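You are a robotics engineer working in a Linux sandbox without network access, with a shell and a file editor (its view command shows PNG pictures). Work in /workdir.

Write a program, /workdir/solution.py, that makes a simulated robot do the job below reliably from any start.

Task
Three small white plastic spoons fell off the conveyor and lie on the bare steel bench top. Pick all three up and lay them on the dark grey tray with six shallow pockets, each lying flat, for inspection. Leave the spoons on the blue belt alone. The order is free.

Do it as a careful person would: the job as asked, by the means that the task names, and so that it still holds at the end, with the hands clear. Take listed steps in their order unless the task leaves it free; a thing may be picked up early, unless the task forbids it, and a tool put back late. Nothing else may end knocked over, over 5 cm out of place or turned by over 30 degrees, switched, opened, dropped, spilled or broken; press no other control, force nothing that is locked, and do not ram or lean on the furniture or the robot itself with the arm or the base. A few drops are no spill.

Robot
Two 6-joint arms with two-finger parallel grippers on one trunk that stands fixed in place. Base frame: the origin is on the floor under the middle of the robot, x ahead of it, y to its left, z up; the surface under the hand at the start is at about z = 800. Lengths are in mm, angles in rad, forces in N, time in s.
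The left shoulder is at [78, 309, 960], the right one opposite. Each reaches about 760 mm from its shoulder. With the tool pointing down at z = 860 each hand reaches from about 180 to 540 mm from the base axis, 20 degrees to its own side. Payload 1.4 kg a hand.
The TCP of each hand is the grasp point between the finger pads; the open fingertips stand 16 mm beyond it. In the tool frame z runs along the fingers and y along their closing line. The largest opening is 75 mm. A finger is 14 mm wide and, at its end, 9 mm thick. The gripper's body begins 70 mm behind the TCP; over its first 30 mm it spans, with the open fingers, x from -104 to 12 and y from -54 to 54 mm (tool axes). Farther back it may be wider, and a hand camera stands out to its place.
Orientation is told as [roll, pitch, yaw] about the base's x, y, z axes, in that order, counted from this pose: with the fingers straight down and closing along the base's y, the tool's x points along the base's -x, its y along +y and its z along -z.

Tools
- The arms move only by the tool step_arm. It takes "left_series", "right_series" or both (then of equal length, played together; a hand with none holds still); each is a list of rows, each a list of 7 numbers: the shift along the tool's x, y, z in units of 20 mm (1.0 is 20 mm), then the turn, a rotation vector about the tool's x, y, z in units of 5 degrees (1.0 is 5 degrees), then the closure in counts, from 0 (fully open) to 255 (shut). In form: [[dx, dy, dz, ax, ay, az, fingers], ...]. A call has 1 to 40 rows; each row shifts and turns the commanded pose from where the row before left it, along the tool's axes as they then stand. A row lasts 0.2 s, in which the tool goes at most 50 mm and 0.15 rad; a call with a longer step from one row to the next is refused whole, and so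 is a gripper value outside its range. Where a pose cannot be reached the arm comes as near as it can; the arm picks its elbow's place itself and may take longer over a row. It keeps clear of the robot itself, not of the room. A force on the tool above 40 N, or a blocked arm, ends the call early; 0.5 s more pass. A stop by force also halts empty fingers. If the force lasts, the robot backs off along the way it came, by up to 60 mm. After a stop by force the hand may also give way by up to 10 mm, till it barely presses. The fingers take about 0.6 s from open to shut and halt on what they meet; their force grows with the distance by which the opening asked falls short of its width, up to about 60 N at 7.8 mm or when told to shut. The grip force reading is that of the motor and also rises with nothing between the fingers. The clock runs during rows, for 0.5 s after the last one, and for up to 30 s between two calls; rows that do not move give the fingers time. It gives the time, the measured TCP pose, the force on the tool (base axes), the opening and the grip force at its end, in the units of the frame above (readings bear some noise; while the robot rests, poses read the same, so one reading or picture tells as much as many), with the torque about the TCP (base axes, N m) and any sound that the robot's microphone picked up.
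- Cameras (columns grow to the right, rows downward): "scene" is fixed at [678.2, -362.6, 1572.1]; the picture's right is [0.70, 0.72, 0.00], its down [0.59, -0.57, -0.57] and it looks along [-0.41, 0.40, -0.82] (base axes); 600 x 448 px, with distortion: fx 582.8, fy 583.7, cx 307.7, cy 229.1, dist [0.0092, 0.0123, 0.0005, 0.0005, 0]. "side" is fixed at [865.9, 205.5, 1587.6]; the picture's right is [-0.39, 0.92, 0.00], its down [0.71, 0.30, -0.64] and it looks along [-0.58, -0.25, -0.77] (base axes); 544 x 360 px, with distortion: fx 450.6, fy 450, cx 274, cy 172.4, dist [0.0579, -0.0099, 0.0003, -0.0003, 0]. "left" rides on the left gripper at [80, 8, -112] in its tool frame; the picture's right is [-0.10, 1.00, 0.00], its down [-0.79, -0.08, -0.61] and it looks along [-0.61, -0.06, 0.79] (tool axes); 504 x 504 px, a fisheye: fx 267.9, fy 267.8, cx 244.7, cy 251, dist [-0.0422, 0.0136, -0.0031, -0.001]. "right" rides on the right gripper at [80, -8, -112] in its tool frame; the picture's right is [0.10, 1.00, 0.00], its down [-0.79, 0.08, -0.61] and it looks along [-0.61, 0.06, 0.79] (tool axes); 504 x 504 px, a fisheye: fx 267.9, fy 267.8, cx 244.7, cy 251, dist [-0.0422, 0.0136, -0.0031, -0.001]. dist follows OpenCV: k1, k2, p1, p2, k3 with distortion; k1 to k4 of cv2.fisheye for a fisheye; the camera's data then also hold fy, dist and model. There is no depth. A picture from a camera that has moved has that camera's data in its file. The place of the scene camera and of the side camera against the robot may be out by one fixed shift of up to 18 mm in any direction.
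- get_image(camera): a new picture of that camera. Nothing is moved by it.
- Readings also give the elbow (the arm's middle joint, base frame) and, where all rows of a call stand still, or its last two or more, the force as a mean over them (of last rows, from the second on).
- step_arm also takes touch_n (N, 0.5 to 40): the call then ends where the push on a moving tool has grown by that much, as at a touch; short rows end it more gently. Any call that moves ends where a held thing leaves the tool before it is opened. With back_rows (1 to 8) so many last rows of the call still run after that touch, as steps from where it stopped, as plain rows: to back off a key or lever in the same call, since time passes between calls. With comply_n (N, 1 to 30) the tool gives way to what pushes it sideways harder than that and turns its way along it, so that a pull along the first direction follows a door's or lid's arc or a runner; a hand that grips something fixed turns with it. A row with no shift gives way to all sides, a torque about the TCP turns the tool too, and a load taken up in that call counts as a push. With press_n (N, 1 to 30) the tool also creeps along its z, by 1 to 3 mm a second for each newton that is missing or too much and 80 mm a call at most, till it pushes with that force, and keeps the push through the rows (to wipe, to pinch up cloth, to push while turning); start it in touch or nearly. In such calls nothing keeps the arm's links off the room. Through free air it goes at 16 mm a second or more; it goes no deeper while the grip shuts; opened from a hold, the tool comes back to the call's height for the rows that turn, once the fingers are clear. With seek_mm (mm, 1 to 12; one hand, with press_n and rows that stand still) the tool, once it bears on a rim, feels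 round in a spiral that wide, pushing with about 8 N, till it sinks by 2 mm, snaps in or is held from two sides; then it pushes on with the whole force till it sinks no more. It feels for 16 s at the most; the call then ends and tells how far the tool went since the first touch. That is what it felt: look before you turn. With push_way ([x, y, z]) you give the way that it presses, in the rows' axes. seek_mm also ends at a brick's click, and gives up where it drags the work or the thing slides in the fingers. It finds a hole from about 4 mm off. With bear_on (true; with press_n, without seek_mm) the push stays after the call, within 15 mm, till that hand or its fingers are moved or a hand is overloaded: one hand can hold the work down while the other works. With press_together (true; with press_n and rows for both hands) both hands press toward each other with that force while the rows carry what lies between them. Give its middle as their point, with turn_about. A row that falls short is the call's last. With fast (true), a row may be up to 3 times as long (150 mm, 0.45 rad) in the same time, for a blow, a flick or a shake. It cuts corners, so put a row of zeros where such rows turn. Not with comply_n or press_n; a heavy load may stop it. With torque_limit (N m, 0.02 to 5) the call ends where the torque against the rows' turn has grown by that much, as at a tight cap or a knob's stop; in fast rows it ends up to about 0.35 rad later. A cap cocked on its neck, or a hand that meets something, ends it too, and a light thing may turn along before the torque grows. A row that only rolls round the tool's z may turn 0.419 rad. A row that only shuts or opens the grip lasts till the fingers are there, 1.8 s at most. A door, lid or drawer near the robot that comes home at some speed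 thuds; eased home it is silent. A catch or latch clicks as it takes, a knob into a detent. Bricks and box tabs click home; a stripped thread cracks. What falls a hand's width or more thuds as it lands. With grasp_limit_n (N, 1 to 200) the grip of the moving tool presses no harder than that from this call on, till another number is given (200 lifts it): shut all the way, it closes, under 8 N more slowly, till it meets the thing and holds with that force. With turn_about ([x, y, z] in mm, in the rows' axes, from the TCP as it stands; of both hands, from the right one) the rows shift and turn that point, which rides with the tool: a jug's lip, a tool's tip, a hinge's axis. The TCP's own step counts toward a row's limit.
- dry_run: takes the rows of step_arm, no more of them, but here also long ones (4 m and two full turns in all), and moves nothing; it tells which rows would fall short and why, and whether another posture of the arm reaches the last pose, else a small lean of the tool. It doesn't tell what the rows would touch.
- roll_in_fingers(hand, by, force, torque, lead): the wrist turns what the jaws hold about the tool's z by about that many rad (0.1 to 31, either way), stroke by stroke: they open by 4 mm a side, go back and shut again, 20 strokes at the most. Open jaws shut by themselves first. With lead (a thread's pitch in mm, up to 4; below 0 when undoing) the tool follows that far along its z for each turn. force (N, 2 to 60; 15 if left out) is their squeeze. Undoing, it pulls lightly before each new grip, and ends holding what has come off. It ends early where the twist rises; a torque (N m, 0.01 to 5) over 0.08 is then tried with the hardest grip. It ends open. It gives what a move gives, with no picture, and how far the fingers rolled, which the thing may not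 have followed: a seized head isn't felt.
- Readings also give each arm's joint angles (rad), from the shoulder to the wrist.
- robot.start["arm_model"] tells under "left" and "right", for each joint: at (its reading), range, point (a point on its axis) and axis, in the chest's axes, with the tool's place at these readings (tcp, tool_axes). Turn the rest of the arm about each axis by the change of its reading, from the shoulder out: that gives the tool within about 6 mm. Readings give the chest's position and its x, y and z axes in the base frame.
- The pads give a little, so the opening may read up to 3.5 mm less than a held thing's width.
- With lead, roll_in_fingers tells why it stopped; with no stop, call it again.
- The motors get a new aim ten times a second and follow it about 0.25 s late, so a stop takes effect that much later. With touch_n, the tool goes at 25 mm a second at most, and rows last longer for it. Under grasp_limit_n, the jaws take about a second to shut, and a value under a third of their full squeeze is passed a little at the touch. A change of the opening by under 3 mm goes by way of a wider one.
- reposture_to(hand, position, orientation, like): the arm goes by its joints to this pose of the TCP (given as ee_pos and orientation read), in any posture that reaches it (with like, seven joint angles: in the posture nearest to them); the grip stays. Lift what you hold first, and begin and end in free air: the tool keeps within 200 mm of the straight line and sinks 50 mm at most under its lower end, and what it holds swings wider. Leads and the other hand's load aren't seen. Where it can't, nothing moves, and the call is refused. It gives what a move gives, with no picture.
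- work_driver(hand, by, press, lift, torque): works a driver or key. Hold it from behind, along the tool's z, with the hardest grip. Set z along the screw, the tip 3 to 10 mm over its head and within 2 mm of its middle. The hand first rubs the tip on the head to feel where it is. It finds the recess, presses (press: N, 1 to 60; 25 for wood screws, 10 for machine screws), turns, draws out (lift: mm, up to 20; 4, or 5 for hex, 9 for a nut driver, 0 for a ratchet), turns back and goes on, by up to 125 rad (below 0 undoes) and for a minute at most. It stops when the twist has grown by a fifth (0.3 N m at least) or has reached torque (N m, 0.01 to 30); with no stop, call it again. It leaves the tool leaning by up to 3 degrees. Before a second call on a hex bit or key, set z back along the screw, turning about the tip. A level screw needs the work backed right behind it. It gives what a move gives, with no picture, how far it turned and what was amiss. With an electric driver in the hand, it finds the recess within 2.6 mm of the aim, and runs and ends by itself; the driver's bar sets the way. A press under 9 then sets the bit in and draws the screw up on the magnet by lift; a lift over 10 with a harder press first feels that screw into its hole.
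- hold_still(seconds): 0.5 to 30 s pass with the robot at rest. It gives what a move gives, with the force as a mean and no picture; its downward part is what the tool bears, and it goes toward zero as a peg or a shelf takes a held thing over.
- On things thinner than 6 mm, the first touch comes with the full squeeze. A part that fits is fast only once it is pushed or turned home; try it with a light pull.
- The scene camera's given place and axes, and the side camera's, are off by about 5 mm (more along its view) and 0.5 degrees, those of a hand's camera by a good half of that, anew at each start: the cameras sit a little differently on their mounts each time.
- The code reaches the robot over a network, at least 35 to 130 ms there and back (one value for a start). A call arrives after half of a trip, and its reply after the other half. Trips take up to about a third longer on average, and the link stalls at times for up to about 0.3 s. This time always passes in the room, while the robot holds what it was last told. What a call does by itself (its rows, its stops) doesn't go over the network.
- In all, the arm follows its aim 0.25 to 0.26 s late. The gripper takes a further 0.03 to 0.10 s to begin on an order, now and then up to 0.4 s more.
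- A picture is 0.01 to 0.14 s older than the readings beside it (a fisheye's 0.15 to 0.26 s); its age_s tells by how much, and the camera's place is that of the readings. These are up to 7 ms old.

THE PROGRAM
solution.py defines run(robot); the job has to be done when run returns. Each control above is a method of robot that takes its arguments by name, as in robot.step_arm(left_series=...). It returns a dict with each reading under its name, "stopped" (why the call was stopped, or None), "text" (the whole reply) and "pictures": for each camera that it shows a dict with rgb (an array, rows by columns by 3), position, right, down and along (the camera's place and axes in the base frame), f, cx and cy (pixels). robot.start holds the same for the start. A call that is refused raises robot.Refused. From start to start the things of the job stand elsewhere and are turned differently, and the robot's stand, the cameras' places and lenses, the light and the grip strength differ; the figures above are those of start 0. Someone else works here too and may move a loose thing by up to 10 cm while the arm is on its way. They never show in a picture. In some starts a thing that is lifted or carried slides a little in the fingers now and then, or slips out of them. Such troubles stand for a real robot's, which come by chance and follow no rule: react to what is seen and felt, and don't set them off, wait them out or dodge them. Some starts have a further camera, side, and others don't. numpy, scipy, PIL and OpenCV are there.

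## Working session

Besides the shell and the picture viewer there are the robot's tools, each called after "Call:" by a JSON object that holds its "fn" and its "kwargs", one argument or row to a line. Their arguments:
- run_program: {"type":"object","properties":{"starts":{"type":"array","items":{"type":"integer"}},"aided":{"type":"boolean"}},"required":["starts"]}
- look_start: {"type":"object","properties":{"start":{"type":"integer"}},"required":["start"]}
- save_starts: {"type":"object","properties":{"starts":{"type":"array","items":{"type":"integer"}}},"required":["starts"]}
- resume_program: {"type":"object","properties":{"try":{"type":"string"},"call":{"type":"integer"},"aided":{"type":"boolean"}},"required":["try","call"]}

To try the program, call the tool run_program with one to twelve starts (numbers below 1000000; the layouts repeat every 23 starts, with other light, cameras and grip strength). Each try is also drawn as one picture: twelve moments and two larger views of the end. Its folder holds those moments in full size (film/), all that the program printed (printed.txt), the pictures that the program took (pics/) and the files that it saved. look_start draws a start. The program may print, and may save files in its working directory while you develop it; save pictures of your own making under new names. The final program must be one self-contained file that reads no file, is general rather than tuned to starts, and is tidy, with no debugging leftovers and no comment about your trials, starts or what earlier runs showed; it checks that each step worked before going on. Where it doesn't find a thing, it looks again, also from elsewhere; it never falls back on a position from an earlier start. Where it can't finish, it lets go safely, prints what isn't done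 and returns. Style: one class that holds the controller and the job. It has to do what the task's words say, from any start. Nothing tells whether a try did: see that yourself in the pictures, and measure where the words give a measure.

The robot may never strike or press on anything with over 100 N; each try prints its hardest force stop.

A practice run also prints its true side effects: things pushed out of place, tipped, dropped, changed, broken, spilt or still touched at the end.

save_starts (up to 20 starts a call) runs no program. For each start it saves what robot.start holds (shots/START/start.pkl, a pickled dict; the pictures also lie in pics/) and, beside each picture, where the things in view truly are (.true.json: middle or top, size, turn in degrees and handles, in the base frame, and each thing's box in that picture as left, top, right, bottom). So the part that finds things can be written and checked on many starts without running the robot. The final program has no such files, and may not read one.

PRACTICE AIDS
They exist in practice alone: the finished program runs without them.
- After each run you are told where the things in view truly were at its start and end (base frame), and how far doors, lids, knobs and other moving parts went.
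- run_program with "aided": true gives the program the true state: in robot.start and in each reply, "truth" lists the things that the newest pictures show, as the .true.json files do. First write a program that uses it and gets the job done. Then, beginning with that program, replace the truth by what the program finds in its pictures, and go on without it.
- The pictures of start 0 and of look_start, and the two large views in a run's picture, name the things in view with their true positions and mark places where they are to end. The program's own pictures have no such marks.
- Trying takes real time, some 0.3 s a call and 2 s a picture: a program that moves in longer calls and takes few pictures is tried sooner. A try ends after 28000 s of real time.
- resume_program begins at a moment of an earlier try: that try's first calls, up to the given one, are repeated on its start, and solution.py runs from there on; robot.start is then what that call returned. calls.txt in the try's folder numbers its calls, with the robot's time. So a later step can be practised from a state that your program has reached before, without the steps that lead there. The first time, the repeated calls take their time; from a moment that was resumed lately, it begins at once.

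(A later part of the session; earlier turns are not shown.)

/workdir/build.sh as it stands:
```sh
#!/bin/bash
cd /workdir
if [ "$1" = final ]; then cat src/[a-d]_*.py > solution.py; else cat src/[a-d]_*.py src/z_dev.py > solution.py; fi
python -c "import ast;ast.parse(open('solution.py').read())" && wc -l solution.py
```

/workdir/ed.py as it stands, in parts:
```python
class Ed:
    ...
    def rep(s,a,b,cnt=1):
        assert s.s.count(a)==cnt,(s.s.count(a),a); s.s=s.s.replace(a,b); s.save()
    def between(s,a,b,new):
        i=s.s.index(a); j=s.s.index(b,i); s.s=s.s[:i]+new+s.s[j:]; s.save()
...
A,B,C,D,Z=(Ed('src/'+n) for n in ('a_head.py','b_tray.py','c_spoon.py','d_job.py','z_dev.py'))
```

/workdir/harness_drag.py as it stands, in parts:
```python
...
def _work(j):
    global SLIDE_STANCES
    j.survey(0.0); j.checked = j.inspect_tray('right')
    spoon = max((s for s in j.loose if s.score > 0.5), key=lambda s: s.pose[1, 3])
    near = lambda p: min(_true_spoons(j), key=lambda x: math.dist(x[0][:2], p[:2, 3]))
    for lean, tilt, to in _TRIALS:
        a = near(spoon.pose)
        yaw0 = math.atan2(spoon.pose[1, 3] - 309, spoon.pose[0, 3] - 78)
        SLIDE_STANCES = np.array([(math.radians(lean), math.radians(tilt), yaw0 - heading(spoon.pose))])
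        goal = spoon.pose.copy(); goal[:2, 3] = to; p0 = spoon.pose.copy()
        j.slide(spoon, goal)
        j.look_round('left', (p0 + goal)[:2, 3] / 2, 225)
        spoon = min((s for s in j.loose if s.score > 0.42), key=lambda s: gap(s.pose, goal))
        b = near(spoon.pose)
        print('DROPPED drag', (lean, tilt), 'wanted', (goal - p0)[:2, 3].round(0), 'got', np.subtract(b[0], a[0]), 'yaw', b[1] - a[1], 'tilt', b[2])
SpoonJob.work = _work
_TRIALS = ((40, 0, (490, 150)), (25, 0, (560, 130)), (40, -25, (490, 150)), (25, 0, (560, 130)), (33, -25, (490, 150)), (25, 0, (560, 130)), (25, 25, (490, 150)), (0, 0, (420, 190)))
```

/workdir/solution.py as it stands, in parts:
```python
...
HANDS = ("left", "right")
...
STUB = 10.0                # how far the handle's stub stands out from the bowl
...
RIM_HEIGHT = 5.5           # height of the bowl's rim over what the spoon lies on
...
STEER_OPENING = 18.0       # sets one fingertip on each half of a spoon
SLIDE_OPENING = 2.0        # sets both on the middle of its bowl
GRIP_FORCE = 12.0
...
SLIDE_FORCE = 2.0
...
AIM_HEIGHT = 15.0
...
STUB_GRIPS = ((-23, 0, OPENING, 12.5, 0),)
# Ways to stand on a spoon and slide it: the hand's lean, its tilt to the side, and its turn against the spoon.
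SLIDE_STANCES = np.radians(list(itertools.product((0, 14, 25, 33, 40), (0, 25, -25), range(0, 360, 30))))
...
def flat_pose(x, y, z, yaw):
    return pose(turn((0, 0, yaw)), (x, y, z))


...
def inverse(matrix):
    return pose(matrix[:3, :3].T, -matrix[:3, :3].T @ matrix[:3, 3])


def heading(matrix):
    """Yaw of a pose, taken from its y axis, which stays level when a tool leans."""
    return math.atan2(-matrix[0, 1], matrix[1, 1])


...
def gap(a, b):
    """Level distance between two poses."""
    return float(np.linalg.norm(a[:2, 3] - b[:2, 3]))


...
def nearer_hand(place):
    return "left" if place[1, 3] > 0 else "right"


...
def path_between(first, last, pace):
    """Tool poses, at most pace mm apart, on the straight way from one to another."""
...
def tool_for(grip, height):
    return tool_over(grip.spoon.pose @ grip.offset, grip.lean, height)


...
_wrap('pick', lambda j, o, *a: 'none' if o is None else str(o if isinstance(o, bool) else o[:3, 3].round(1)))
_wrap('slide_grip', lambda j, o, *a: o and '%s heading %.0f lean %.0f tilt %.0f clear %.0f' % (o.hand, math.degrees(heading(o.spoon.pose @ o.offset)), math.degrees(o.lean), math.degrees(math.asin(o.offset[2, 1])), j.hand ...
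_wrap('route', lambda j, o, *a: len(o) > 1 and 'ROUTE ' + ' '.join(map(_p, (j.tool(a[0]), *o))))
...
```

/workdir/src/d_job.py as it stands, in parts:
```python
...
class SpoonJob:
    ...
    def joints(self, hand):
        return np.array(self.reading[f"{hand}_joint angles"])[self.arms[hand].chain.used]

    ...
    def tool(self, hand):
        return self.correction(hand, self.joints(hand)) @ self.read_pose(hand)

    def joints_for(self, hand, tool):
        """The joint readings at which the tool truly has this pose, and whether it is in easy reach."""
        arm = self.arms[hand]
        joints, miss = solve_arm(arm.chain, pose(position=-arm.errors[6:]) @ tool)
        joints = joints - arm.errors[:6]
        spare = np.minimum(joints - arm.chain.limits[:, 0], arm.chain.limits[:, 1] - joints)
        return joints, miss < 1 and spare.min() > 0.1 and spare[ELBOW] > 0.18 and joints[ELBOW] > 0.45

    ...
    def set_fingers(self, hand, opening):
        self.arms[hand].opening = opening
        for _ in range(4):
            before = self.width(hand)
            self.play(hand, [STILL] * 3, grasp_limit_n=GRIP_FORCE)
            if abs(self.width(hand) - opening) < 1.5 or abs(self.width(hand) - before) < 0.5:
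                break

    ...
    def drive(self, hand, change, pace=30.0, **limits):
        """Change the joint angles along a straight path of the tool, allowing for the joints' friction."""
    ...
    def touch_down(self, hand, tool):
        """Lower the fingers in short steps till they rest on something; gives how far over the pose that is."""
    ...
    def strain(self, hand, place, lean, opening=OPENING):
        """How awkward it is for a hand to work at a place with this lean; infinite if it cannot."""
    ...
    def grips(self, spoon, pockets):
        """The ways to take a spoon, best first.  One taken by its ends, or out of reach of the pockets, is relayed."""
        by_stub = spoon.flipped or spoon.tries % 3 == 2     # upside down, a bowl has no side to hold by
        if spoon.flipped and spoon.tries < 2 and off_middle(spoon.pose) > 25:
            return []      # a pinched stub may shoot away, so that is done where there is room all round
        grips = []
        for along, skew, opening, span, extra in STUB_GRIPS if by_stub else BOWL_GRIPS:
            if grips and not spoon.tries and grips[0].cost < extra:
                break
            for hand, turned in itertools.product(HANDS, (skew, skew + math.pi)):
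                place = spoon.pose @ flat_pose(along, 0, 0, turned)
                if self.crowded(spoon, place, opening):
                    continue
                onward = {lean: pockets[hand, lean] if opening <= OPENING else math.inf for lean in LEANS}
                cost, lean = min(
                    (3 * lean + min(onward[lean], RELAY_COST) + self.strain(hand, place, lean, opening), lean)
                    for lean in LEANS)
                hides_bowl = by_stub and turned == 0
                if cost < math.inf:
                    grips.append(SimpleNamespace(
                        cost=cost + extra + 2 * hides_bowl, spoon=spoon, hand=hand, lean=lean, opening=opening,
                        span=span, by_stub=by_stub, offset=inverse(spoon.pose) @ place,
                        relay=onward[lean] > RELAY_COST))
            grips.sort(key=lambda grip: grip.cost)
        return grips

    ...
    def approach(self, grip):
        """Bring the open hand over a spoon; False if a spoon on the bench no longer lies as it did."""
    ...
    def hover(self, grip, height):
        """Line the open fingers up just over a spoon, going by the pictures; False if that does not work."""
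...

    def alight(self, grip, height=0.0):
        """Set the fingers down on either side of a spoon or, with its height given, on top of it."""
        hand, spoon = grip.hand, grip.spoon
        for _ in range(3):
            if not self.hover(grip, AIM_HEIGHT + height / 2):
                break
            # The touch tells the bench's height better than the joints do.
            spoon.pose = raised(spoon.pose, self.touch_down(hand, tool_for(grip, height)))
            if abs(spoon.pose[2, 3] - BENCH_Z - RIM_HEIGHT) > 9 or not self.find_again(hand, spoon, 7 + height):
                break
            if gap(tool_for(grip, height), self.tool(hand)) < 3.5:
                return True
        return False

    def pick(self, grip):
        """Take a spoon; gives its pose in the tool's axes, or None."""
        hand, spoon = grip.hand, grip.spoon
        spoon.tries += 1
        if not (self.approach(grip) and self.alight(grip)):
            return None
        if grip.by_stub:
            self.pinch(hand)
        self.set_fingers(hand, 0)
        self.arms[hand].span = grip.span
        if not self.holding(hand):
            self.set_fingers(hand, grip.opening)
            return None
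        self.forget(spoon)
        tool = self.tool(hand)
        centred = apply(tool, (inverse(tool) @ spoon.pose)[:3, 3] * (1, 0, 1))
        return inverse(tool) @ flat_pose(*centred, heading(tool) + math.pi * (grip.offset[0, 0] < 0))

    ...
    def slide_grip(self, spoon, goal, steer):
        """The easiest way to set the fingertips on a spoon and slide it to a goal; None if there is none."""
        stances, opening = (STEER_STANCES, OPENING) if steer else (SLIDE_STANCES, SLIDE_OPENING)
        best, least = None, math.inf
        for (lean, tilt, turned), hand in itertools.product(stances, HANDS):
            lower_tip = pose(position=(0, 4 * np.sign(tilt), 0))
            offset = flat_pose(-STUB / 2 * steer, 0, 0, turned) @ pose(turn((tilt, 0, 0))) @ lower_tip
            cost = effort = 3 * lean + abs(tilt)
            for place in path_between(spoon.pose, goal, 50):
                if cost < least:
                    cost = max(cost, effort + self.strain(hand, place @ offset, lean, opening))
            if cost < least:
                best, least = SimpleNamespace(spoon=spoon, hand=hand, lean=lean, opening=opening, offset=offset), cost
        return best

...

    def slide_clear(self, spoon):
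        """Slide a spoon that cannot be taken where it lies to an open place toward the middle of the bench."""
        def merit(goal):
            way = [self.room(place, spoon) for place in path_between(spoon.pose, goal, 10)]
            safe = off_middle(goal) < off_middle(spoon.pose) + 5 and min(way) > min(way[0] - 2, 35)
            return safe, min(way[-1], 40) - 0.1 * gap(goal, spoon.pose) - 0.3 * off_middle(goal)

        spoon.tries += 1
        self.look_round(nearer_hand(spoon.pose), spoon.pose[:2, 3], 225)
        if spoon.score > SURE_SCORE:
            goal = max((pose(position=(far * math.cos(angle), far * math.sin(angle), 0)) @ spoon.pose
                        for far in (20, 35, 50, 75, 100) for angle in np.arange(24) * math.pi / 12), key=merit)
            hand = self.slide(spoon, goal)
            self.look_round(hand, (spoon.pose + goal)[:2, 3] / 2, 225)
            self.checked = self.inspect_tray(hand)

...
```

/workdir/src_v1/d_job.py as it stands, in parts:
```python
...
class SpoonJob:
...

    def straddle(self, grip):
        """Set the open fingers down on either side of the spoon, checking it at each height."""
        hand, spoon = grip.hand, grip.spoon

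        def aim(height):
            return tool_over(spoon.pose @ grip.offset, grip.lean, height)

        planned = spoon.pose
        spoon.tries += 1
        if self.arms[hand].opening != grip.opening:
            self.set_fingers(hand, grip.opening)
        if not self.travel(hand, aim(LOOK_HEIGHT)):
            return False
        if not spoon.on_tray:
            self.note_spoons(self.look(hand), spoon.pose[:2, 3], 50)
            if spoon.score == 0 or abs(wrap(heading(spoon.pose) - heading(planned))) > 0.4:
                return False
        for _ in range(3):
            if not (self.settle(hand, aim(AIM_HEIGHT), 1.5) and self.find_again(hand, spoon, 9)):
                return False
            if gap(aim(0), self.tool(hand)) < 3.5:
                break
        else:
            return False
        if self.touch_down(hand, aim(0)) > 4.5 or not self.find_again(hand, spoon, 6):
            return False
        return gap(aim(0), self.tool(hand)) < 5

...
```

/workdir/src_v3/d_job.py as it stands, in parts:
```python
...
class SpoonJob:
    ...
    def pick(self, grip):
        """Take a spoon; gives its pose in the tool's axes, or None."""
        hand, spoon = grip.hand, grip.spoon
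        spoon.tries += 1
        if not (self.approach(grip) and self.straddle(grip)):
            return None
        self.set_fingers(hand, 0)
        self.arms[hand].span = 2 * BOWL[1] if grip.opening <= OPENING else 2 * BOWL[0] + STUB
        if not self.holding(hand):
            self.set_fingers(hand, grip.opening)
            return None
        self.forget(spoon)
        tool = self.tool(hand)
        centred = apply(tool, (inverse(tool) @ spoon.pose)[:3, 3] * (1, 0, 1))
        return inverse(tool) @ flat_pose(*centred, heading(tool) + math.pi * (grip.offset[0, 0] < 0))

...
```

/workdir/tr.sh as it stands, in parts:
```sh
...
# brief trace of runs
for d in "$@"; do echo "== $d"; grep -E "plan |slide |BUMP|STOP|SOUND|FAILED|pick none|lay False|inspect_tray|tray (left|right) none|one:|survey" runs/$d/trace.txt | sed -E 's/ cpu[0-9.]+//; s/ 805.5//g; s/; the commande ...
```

```bash
cd /workdir && cat > e10.py <<'E'
from ed import *
old=open('src_v4/d_job.py').read()
i=old.index("    def straddle("); k=old.index("    def pick(")
D.between("    def alight(","    def pick(",old[i:k])
D.rep("self.alight(grip))","self.straddle(grip))")
A.rep("SLIDE_OPENING = 2.0        # sets both on the middle of its bowl","SLIDE_OPENING = 8.0        # sets both on its bowl")
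A.between("# Ways to stand on a spoon","RELAY_COST",'''# Ways to stand on a spoon and slide it: the hand's lean, and its turn against the spoon.
SLIDE_STANCES = np.radians(list(itertools.product((0, 14, 25, 31, 36), range(0, 360, 15))))
STEER_STANCES = np.radians(list(itertools.product((0, 7, 14), (90, -90))))
''')
D.between("        for (lean, tilt, turned), hand","    def slide_clear(",'''        for (lean, turned), hand in itertools.product(stances, HANDS):
            offset, cost = flat_pose(-STUB / 2 * steer, 0, 0, turned), 6 * lean
            for place in path_between(spoon.pose, goal, 50):
                if cost < least:
                    cost = max(cost, 6 * lean + self.strain(hand, place @ offset, lean, opening))
            if cost < least:
                best, least = SimpleNamespace(spoon=spoon, hand=hand, lean=lean, opening=opening, offset=offset), cost
        return best

    def slide(self, spoon, goal, steer=False):
        """Slide a spoon toward a goal under the fingertips, which can steer it too; gives the hand to look with."""
        grip, step = self.slide_grip(spoon, goal, steer), inverse(spoon.pose) @ goal
        hand = grip.hand if grip else nearer_hand(spoon.pose)
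        if grip and self.approach(grip) and self.hover(grip, AIM_HEIGHT + RIM_HEIGHT):
            self.set_fingers(hand, STEER_OPENING if steer else SLIDE_OPENING)
            self.touch_down(hand, tool_for(grip, RIM_HEIGHT))
            target = spoon.pose @ step @ inverse(spoon.pose) @ self.tool(hand)
            press = dict(press_n=SLIDE_FORCE, push_way=(-target[2, :3]).tolist())     # straight down
            for _ in range(3):
                target[2, 3] = self.tool(hand)[2, 3]
                change = self.joints_for(hand, target)[0] - self.joints(hand)
                if not self.drive(hand, change, pace=4.0, **press) or gap(target, self.tool(hand)) < 2:
                    break
        return hand

''')
Z.rep("'%s heading %.0f lean %.0f tilt %.0f clear %.0f' % (o.hand, math.degrees(heading(o.spoon.pose @ o.offset)), math.degrees(o.lean), math.degrees(math.asin(o.offset[2, 1])),","'%s heading %.0f lean %.0f clear %.0f' % (o.hand, math.degrees(heading(o.spoon.pose @ o.offset)), math.degrees(o.lean),")
s=open('harness_drag.py').read()
s=s.replace("for lean, tilt, to in","for lean, to in").replace("math.radians(tilt), ","").replace("(lean, tilt)","lean")
s=s[:s.index('_TRIALS = ((40')]+'''_TRIALS = ((36, (490, 150)), (25, (560, 130)), (31, (490, 150)), (25, (560, 130)), (36, (490, 150)), (14, (420, 190)), (0, (370, 250)), (0, (430, 200)))
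'''
open('harness_drag.py','w').write(s)
E
python e10.py && ./build.sh && cat harness_drag.py >> solution.py
```

```text
1346 solution.py
```

Call:
{"fn": "run_program", "kwargs": {
  "starts": [43,0],
  "aided": true
}}

```text
start 43: the program ran to its end; ended at 407 s after 276 calls; force stops 0; side effects: none; picture: runs/032_start43/film.png
truly, at the start (base frame, mm): plastic spoon middle [573.0, 139.0, 803.0], turned -156.0 degrees; sample tray middle [386.0, 27.0, 805.0], turned 179.0 degrees; plastic spoon middle [486.0, -189.0, 803.0], turned -20.0 degrees; plastic spoon middle [364.0, -284.0, 803.0], turned 148.0 degrees; tare key middle [562.0, 439.0, 836.0], slid to -0.0 (shut 0.0, open 2.0); sample cup middle [575.0, 332.0, 828.0], turned -90.0 degrees; bench scale middle [630.0, 482.0, 821.0], turned -90.0 degrees; batch card middle [580.0, 657.0, 801.0], turned -86.0 degrees; catch tray middle [654.0, -171.0, 825.0], turned -90.0 degrees
truly, at the end (base frame, mm): plastic spoon middle [439.0, 206.0, 803.0], turned -174.0 degrees; sample tray middle [386.0, 27.0, 805.0], turned 179.0 degrees; plastic spoon middle [486.0, -189.0, 803.0], turned -20.0 degrees; plastic spoon middle [364.0, -284.0, 803.0], turned 148.0 degrees; tare key middle [562.0, 439.0, 836.0], slid to -0.0 (shut 0.0, open 2.0); sample cup middle [575.0, 332.0, 828.0], turned -90.0 degrees; scrap cup middle [575.0, -485.0, 828.0], turned -90.0 degrees; start button middle [572.0, -605.0, 874.0], slid to -0.0 (shut 0.0, open 4.0); bench scale middle [630.0, 482.0, 821.0], turned -90.0 degrees
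truly, parts that move: tare key slides from 0 (shut) to 2 (open) mm: -0 at the start, -0 to -0 on the way, -0 at the end; start button slides from 0 (shut) to 4 (open) mm: -0 at the start, -0 to -0 on the way, -0 at the end; encoder arm turns from 0 (shut) to 100 (open) degrees: -0 at the start, -0 to -0 on the way, -0 at the end; measuring wheel turns from 0 (shut) to 360 (open) degrees: -0 at the start, -0 to -0 on the way, -0 at the end
Not done: 0 of 3 spoons lie on the tray, 0 of them flat in a pocket.

start 0: the program ran to its end; ended at 401 s after 269 calls; force stops 0; side effects: sample tray was pushed out of place; sample cup was pushed out of place; picture: runs/032_start0/film.png
truly, at the start (base frame, mm): plastic spoon middle [538.0, 152.0, 803.0], turned -21.0 degrees; sample tray middle [432.0, -23.0, 805.0], turned -85.0 degrees; plastic spoon middle [382.0, -265.0, 803.0], turned 163.0 degrees; plastic spoon middle [392.0, -158.0, 803.0], turned 15.0 degrees; tare key middle [533.0, 407.0, 836.0], slid to -0.0 (shut 0.0, open 2.0); sample cup middle [546.0, 300.0, 828.0], turned -90.0 degrees; bench scale middle [601.0, 450.0, 821.0], turned -90.0 degrees; batch card middle [551.0, 625.0, 801.0], turned -86.0 degrees; catch tray middle [704.0, -171.0, 825.0], turned -90.0 degrees; tub lid middle [671.0, 305.0, 856.0], turned -90.0 degrees; scrap cup middle [625.0, -485.0, 828.0], turned -90.0 degrees; batch tub middle [671.0, 305.0, 829.0], turned -90.0 degrees
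truly, at the end (base frame, mm): plastic spoon middle [414.0, 202.0, 803.0], turned -17.0 degrees; sample tray middle [445.0, 302.0, 805.0], turned -115.0 degrees; plastic spoon middle [382.0, -265.0, 803.0], turned 163.0 degrees; plastic spoon middle [383.0, -145.0, 803.0], turned 47.0 degrees; tare key middle [533.0, 407.0, 836.0], slid to -0.0 (shut 0.0, open 2.0); sample cup middle [570.0, 340.0, 828.0], turned -121.0 degrees; bench scale middle [601.0, 450.0, 821.0], turned -90.0 degrees; scrap cup middle [625.0, -485.0, 828.0], turned -90.0 degrees
truly, parts that move: tare key slides from 0 (shut) to 2 (open) mm: -0 at the start, -0 to -0 on the way, -0 at the end; encoder arm turns from 0 (shut) to 100 (open) degrees: -0 at the start, -0 to -0 on the way, -0 at the end; measuring wheel turns from 0 (shut) to 360 (open) degrees: -0 at the start, -0 to -0 on the way, -0 at the end; start button slides from 0 (shut) to 4 (open) mm: -0 at the start, -0 to -0 on the way, -0 at the end
Not done: 0 of 3 spoons lie on the tray, 0 of them flat in a pocket.
```

```bash
cd /workdir && grep -hE "BUMP|STOP|FAILED|touch_down|DROPPED" runs/032_start{43,0}/trace.txt | sed -E 's/ cpu[0-9.]+//; s/ 805.5//g; s/; the commanded pose.*//; s/^\[[^]]*\] //' | uniq | cut -c1-110
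```

```text
touch_down h 2.7 [-1.4  1.1 -2.8] [ 1.3  3.6 -0.1] deg F [-1.3, 0.9, 2.4]
DROPPED drag 36 wanted [-76.  24.] got [-7.  2.  0.] yaw 3.0 tilt 0
touch_down h 3.2 [-0.7 -0.6 -3.3] [ 0.5  1.5 -0.1] deg F [-4.0, 1.4, 1.0]
DROPPED drag 25 wanted [1. 1.] got [0. 0. 0.] yaw 0.0 tilt 0
touch_down h 3.3 [-0.6  0.1 -3.7] [0.8 2.2 0.2] deg F [3.1, -1.4, 0.3]
DROPPED drag 31 wanted [-70.  23.] got [-105.   33.    0.] yaw -11.0 tilt 0
touch_down h 1.9 [-1.3  0.8 -2. ] [1.5 4.1 0. ] deg F [-3.3, 1.7, 1.3]
DROPPED drag 25 wanted [107. -35.] got [ 98. -29.   0.] yaw -4.0 tilt 0
touch_down h 2.8 [-1.2  0.8 -2.7] [1.3 3.7 0.2] deg F [-7.3, 1.7, 0.5]
DROPPED drag 36 wanted [-61.  18.] got [-7.  0.  0.] yaw -3.0 tilt 0
touch_down h 3.7 [-0.1  0.2 -3.6] [-0.1  0.3  0.1] deg F [-3.5, 1.0, 0.0]
DROPPED drag 14 wanted [-125.   55.] got [-130.   53.    0.] yaw -1.0 tilt 0
touch_down h 2.3 [ 0.3 -1.1 -2.4] [ 0.4  1.  -0.2] deg F [-0.6, 1.0, 1.6]
DROPPED drag 0 wanted [-43.  60.] got [-48.  63.   0.] yaw -3.0 tilt 0
touch_down h 1.7 [-0.6 -0.3 -2. ] [0.3 2.5 0.1] deg F [-0.8, 0.3, 2.6]
DROPPED drag 0 wanted [ 64. -55.] got [ 65. -55.   0.] yaw 1.0 tilt 0
touch_down h -0.5 [-0.1 -0.4  0.5] [1.8 1.5 0.3] deg F [-3.9, 4.3, 1.6]
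DROPPED drag 36 wanted [ 79. 304.] got [161. 316.   0.] yaw -85.0 tilt 0
touch_down h 4.3 [-2.  -0.8 -4.4] [ 0.5  2.5 -0.2] deg F [-3.4, 0.8, 2.1]
DROPPED drag 25 wanted [-11. -27.] got [-20. -27.   0.] yaw 2.0 tilt 0
touch_down h 3.8 [-2.5  1.3 -4. ] [ 0.9  2.5 -0.3] deg F [-2.1, 0.6, 2.2]
DROPPED drag 31 wanted [-62.  21.] got [-90.  27.   0.] yaw 9.0 tilt 0
touch_down h 3.0 [-1.2  1.7 -3.2] [1.2 4.  0. ] deg F [1.3, -0.4, 3.0]
DROPPED drag 25 wanted [100. -27.] got [ 96. -34.   0.] yaw 2.0 tilt 0
touch_down h 4.1 [-2.3  0.8 -4.2] [1.  3.8 0. ] deg F [-2.3, 1.7, 0.9]
DROPPED drag 36 wanted [-67.  28.] got [-58.  40.   0.] yaw 41.0 tilt 0
touch_down h 3.6 [-0.2  0.6 -4. ] [0.5 1.4 0.1] deg F [1.0, -0.1, 1.6]
DROPPED drag 14 wanted [-80.  25.] got [-88.  26.   0.] yaw 0.0 tilt 0
touch_down h 2.9 [ 0.8  1.2 -3. ] [0.4 1.6 0.1] deg F [-1.8, 1.5, 2.2]
DROPPED drag 0 wanted [-41.  57.] got [-41.  55.   0.] yaw -1.0 tilt 0
touch_down h 2.8 [-0.4 -0.1 -3. ] [0.5 2.3 0.2] deg F [-2.6, -0.3, 3.5]
DROPPED drag 0 wanted [ 61. -48.] got [ 62. -43.   0.] yaw 0.0 tilt 0
```

```bash
cd /workdir; ls; cat build.sh; wc -l src/*
```

```text
build.sh
dev.py
e1.py
e10.py
e2.py
e3.py
e4.py
e5.py
e6.py
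e7.py
e8.py
e9.py
ed.py
ends.py
exp2.py
exp_base.py
fits.pkl
geo.py
good_023.py
harness_drag.py
harness_drop.py
harness_drop2.py
harness_flip.py
harness_flip3.py
harness_slide.py
kin.py
layouts.txt
lib0.py
mkresume.py
mkset.py
mkset2.py
pics
r35.pkl
r35_old.pkl
rec.pkl
runs
seg.pkl
shots
show.py
solution.py
sq.py
src
src_v1
src_v2
src_v3
src_v4
start0
t1.py
t10.py
t11.py
t12.py
t13.py
t14.py
t15.py
t2.py
t20.py
t21.py
t22.py
t23.py
t24.py
t25.py
t26.py
t27.py
t28.py
t29.py
t3.py
t30.py
t31.py
t32.py
t33.py
t34.py
t35.py
t36.py
t37.py
t38.py
t39.py
t4.py
t40.py
t41.py
t42.py
t43.py
t44.py
t45.py
t46.py
t47.py
t48.py
t49.py
t5.py
t50.py
t51.py
t52.py
t53.py
t54.py
t55.py
t6.py
t7.py
t8.py
t9.py
tr.sh
tr2.sh
trayfit.py
trayhist.py
tt.py
v
#!/bin/bash
cd /workdir
if [ "$1" = final ]; then cat src/[a-d]_*.py > solution.py; else cat src/[a-d]_*.py src/z_dev.py > solution.py; fi
python -c "import ast;ast.parse(open('solution.py').read())" && wc -l solution.py
  394 src/a_head.py
  108 src/b_tray.py
  106 src/c_spoon.py
  666 src/d_job.py
   72 src/z_dev.py
 1346 total
```

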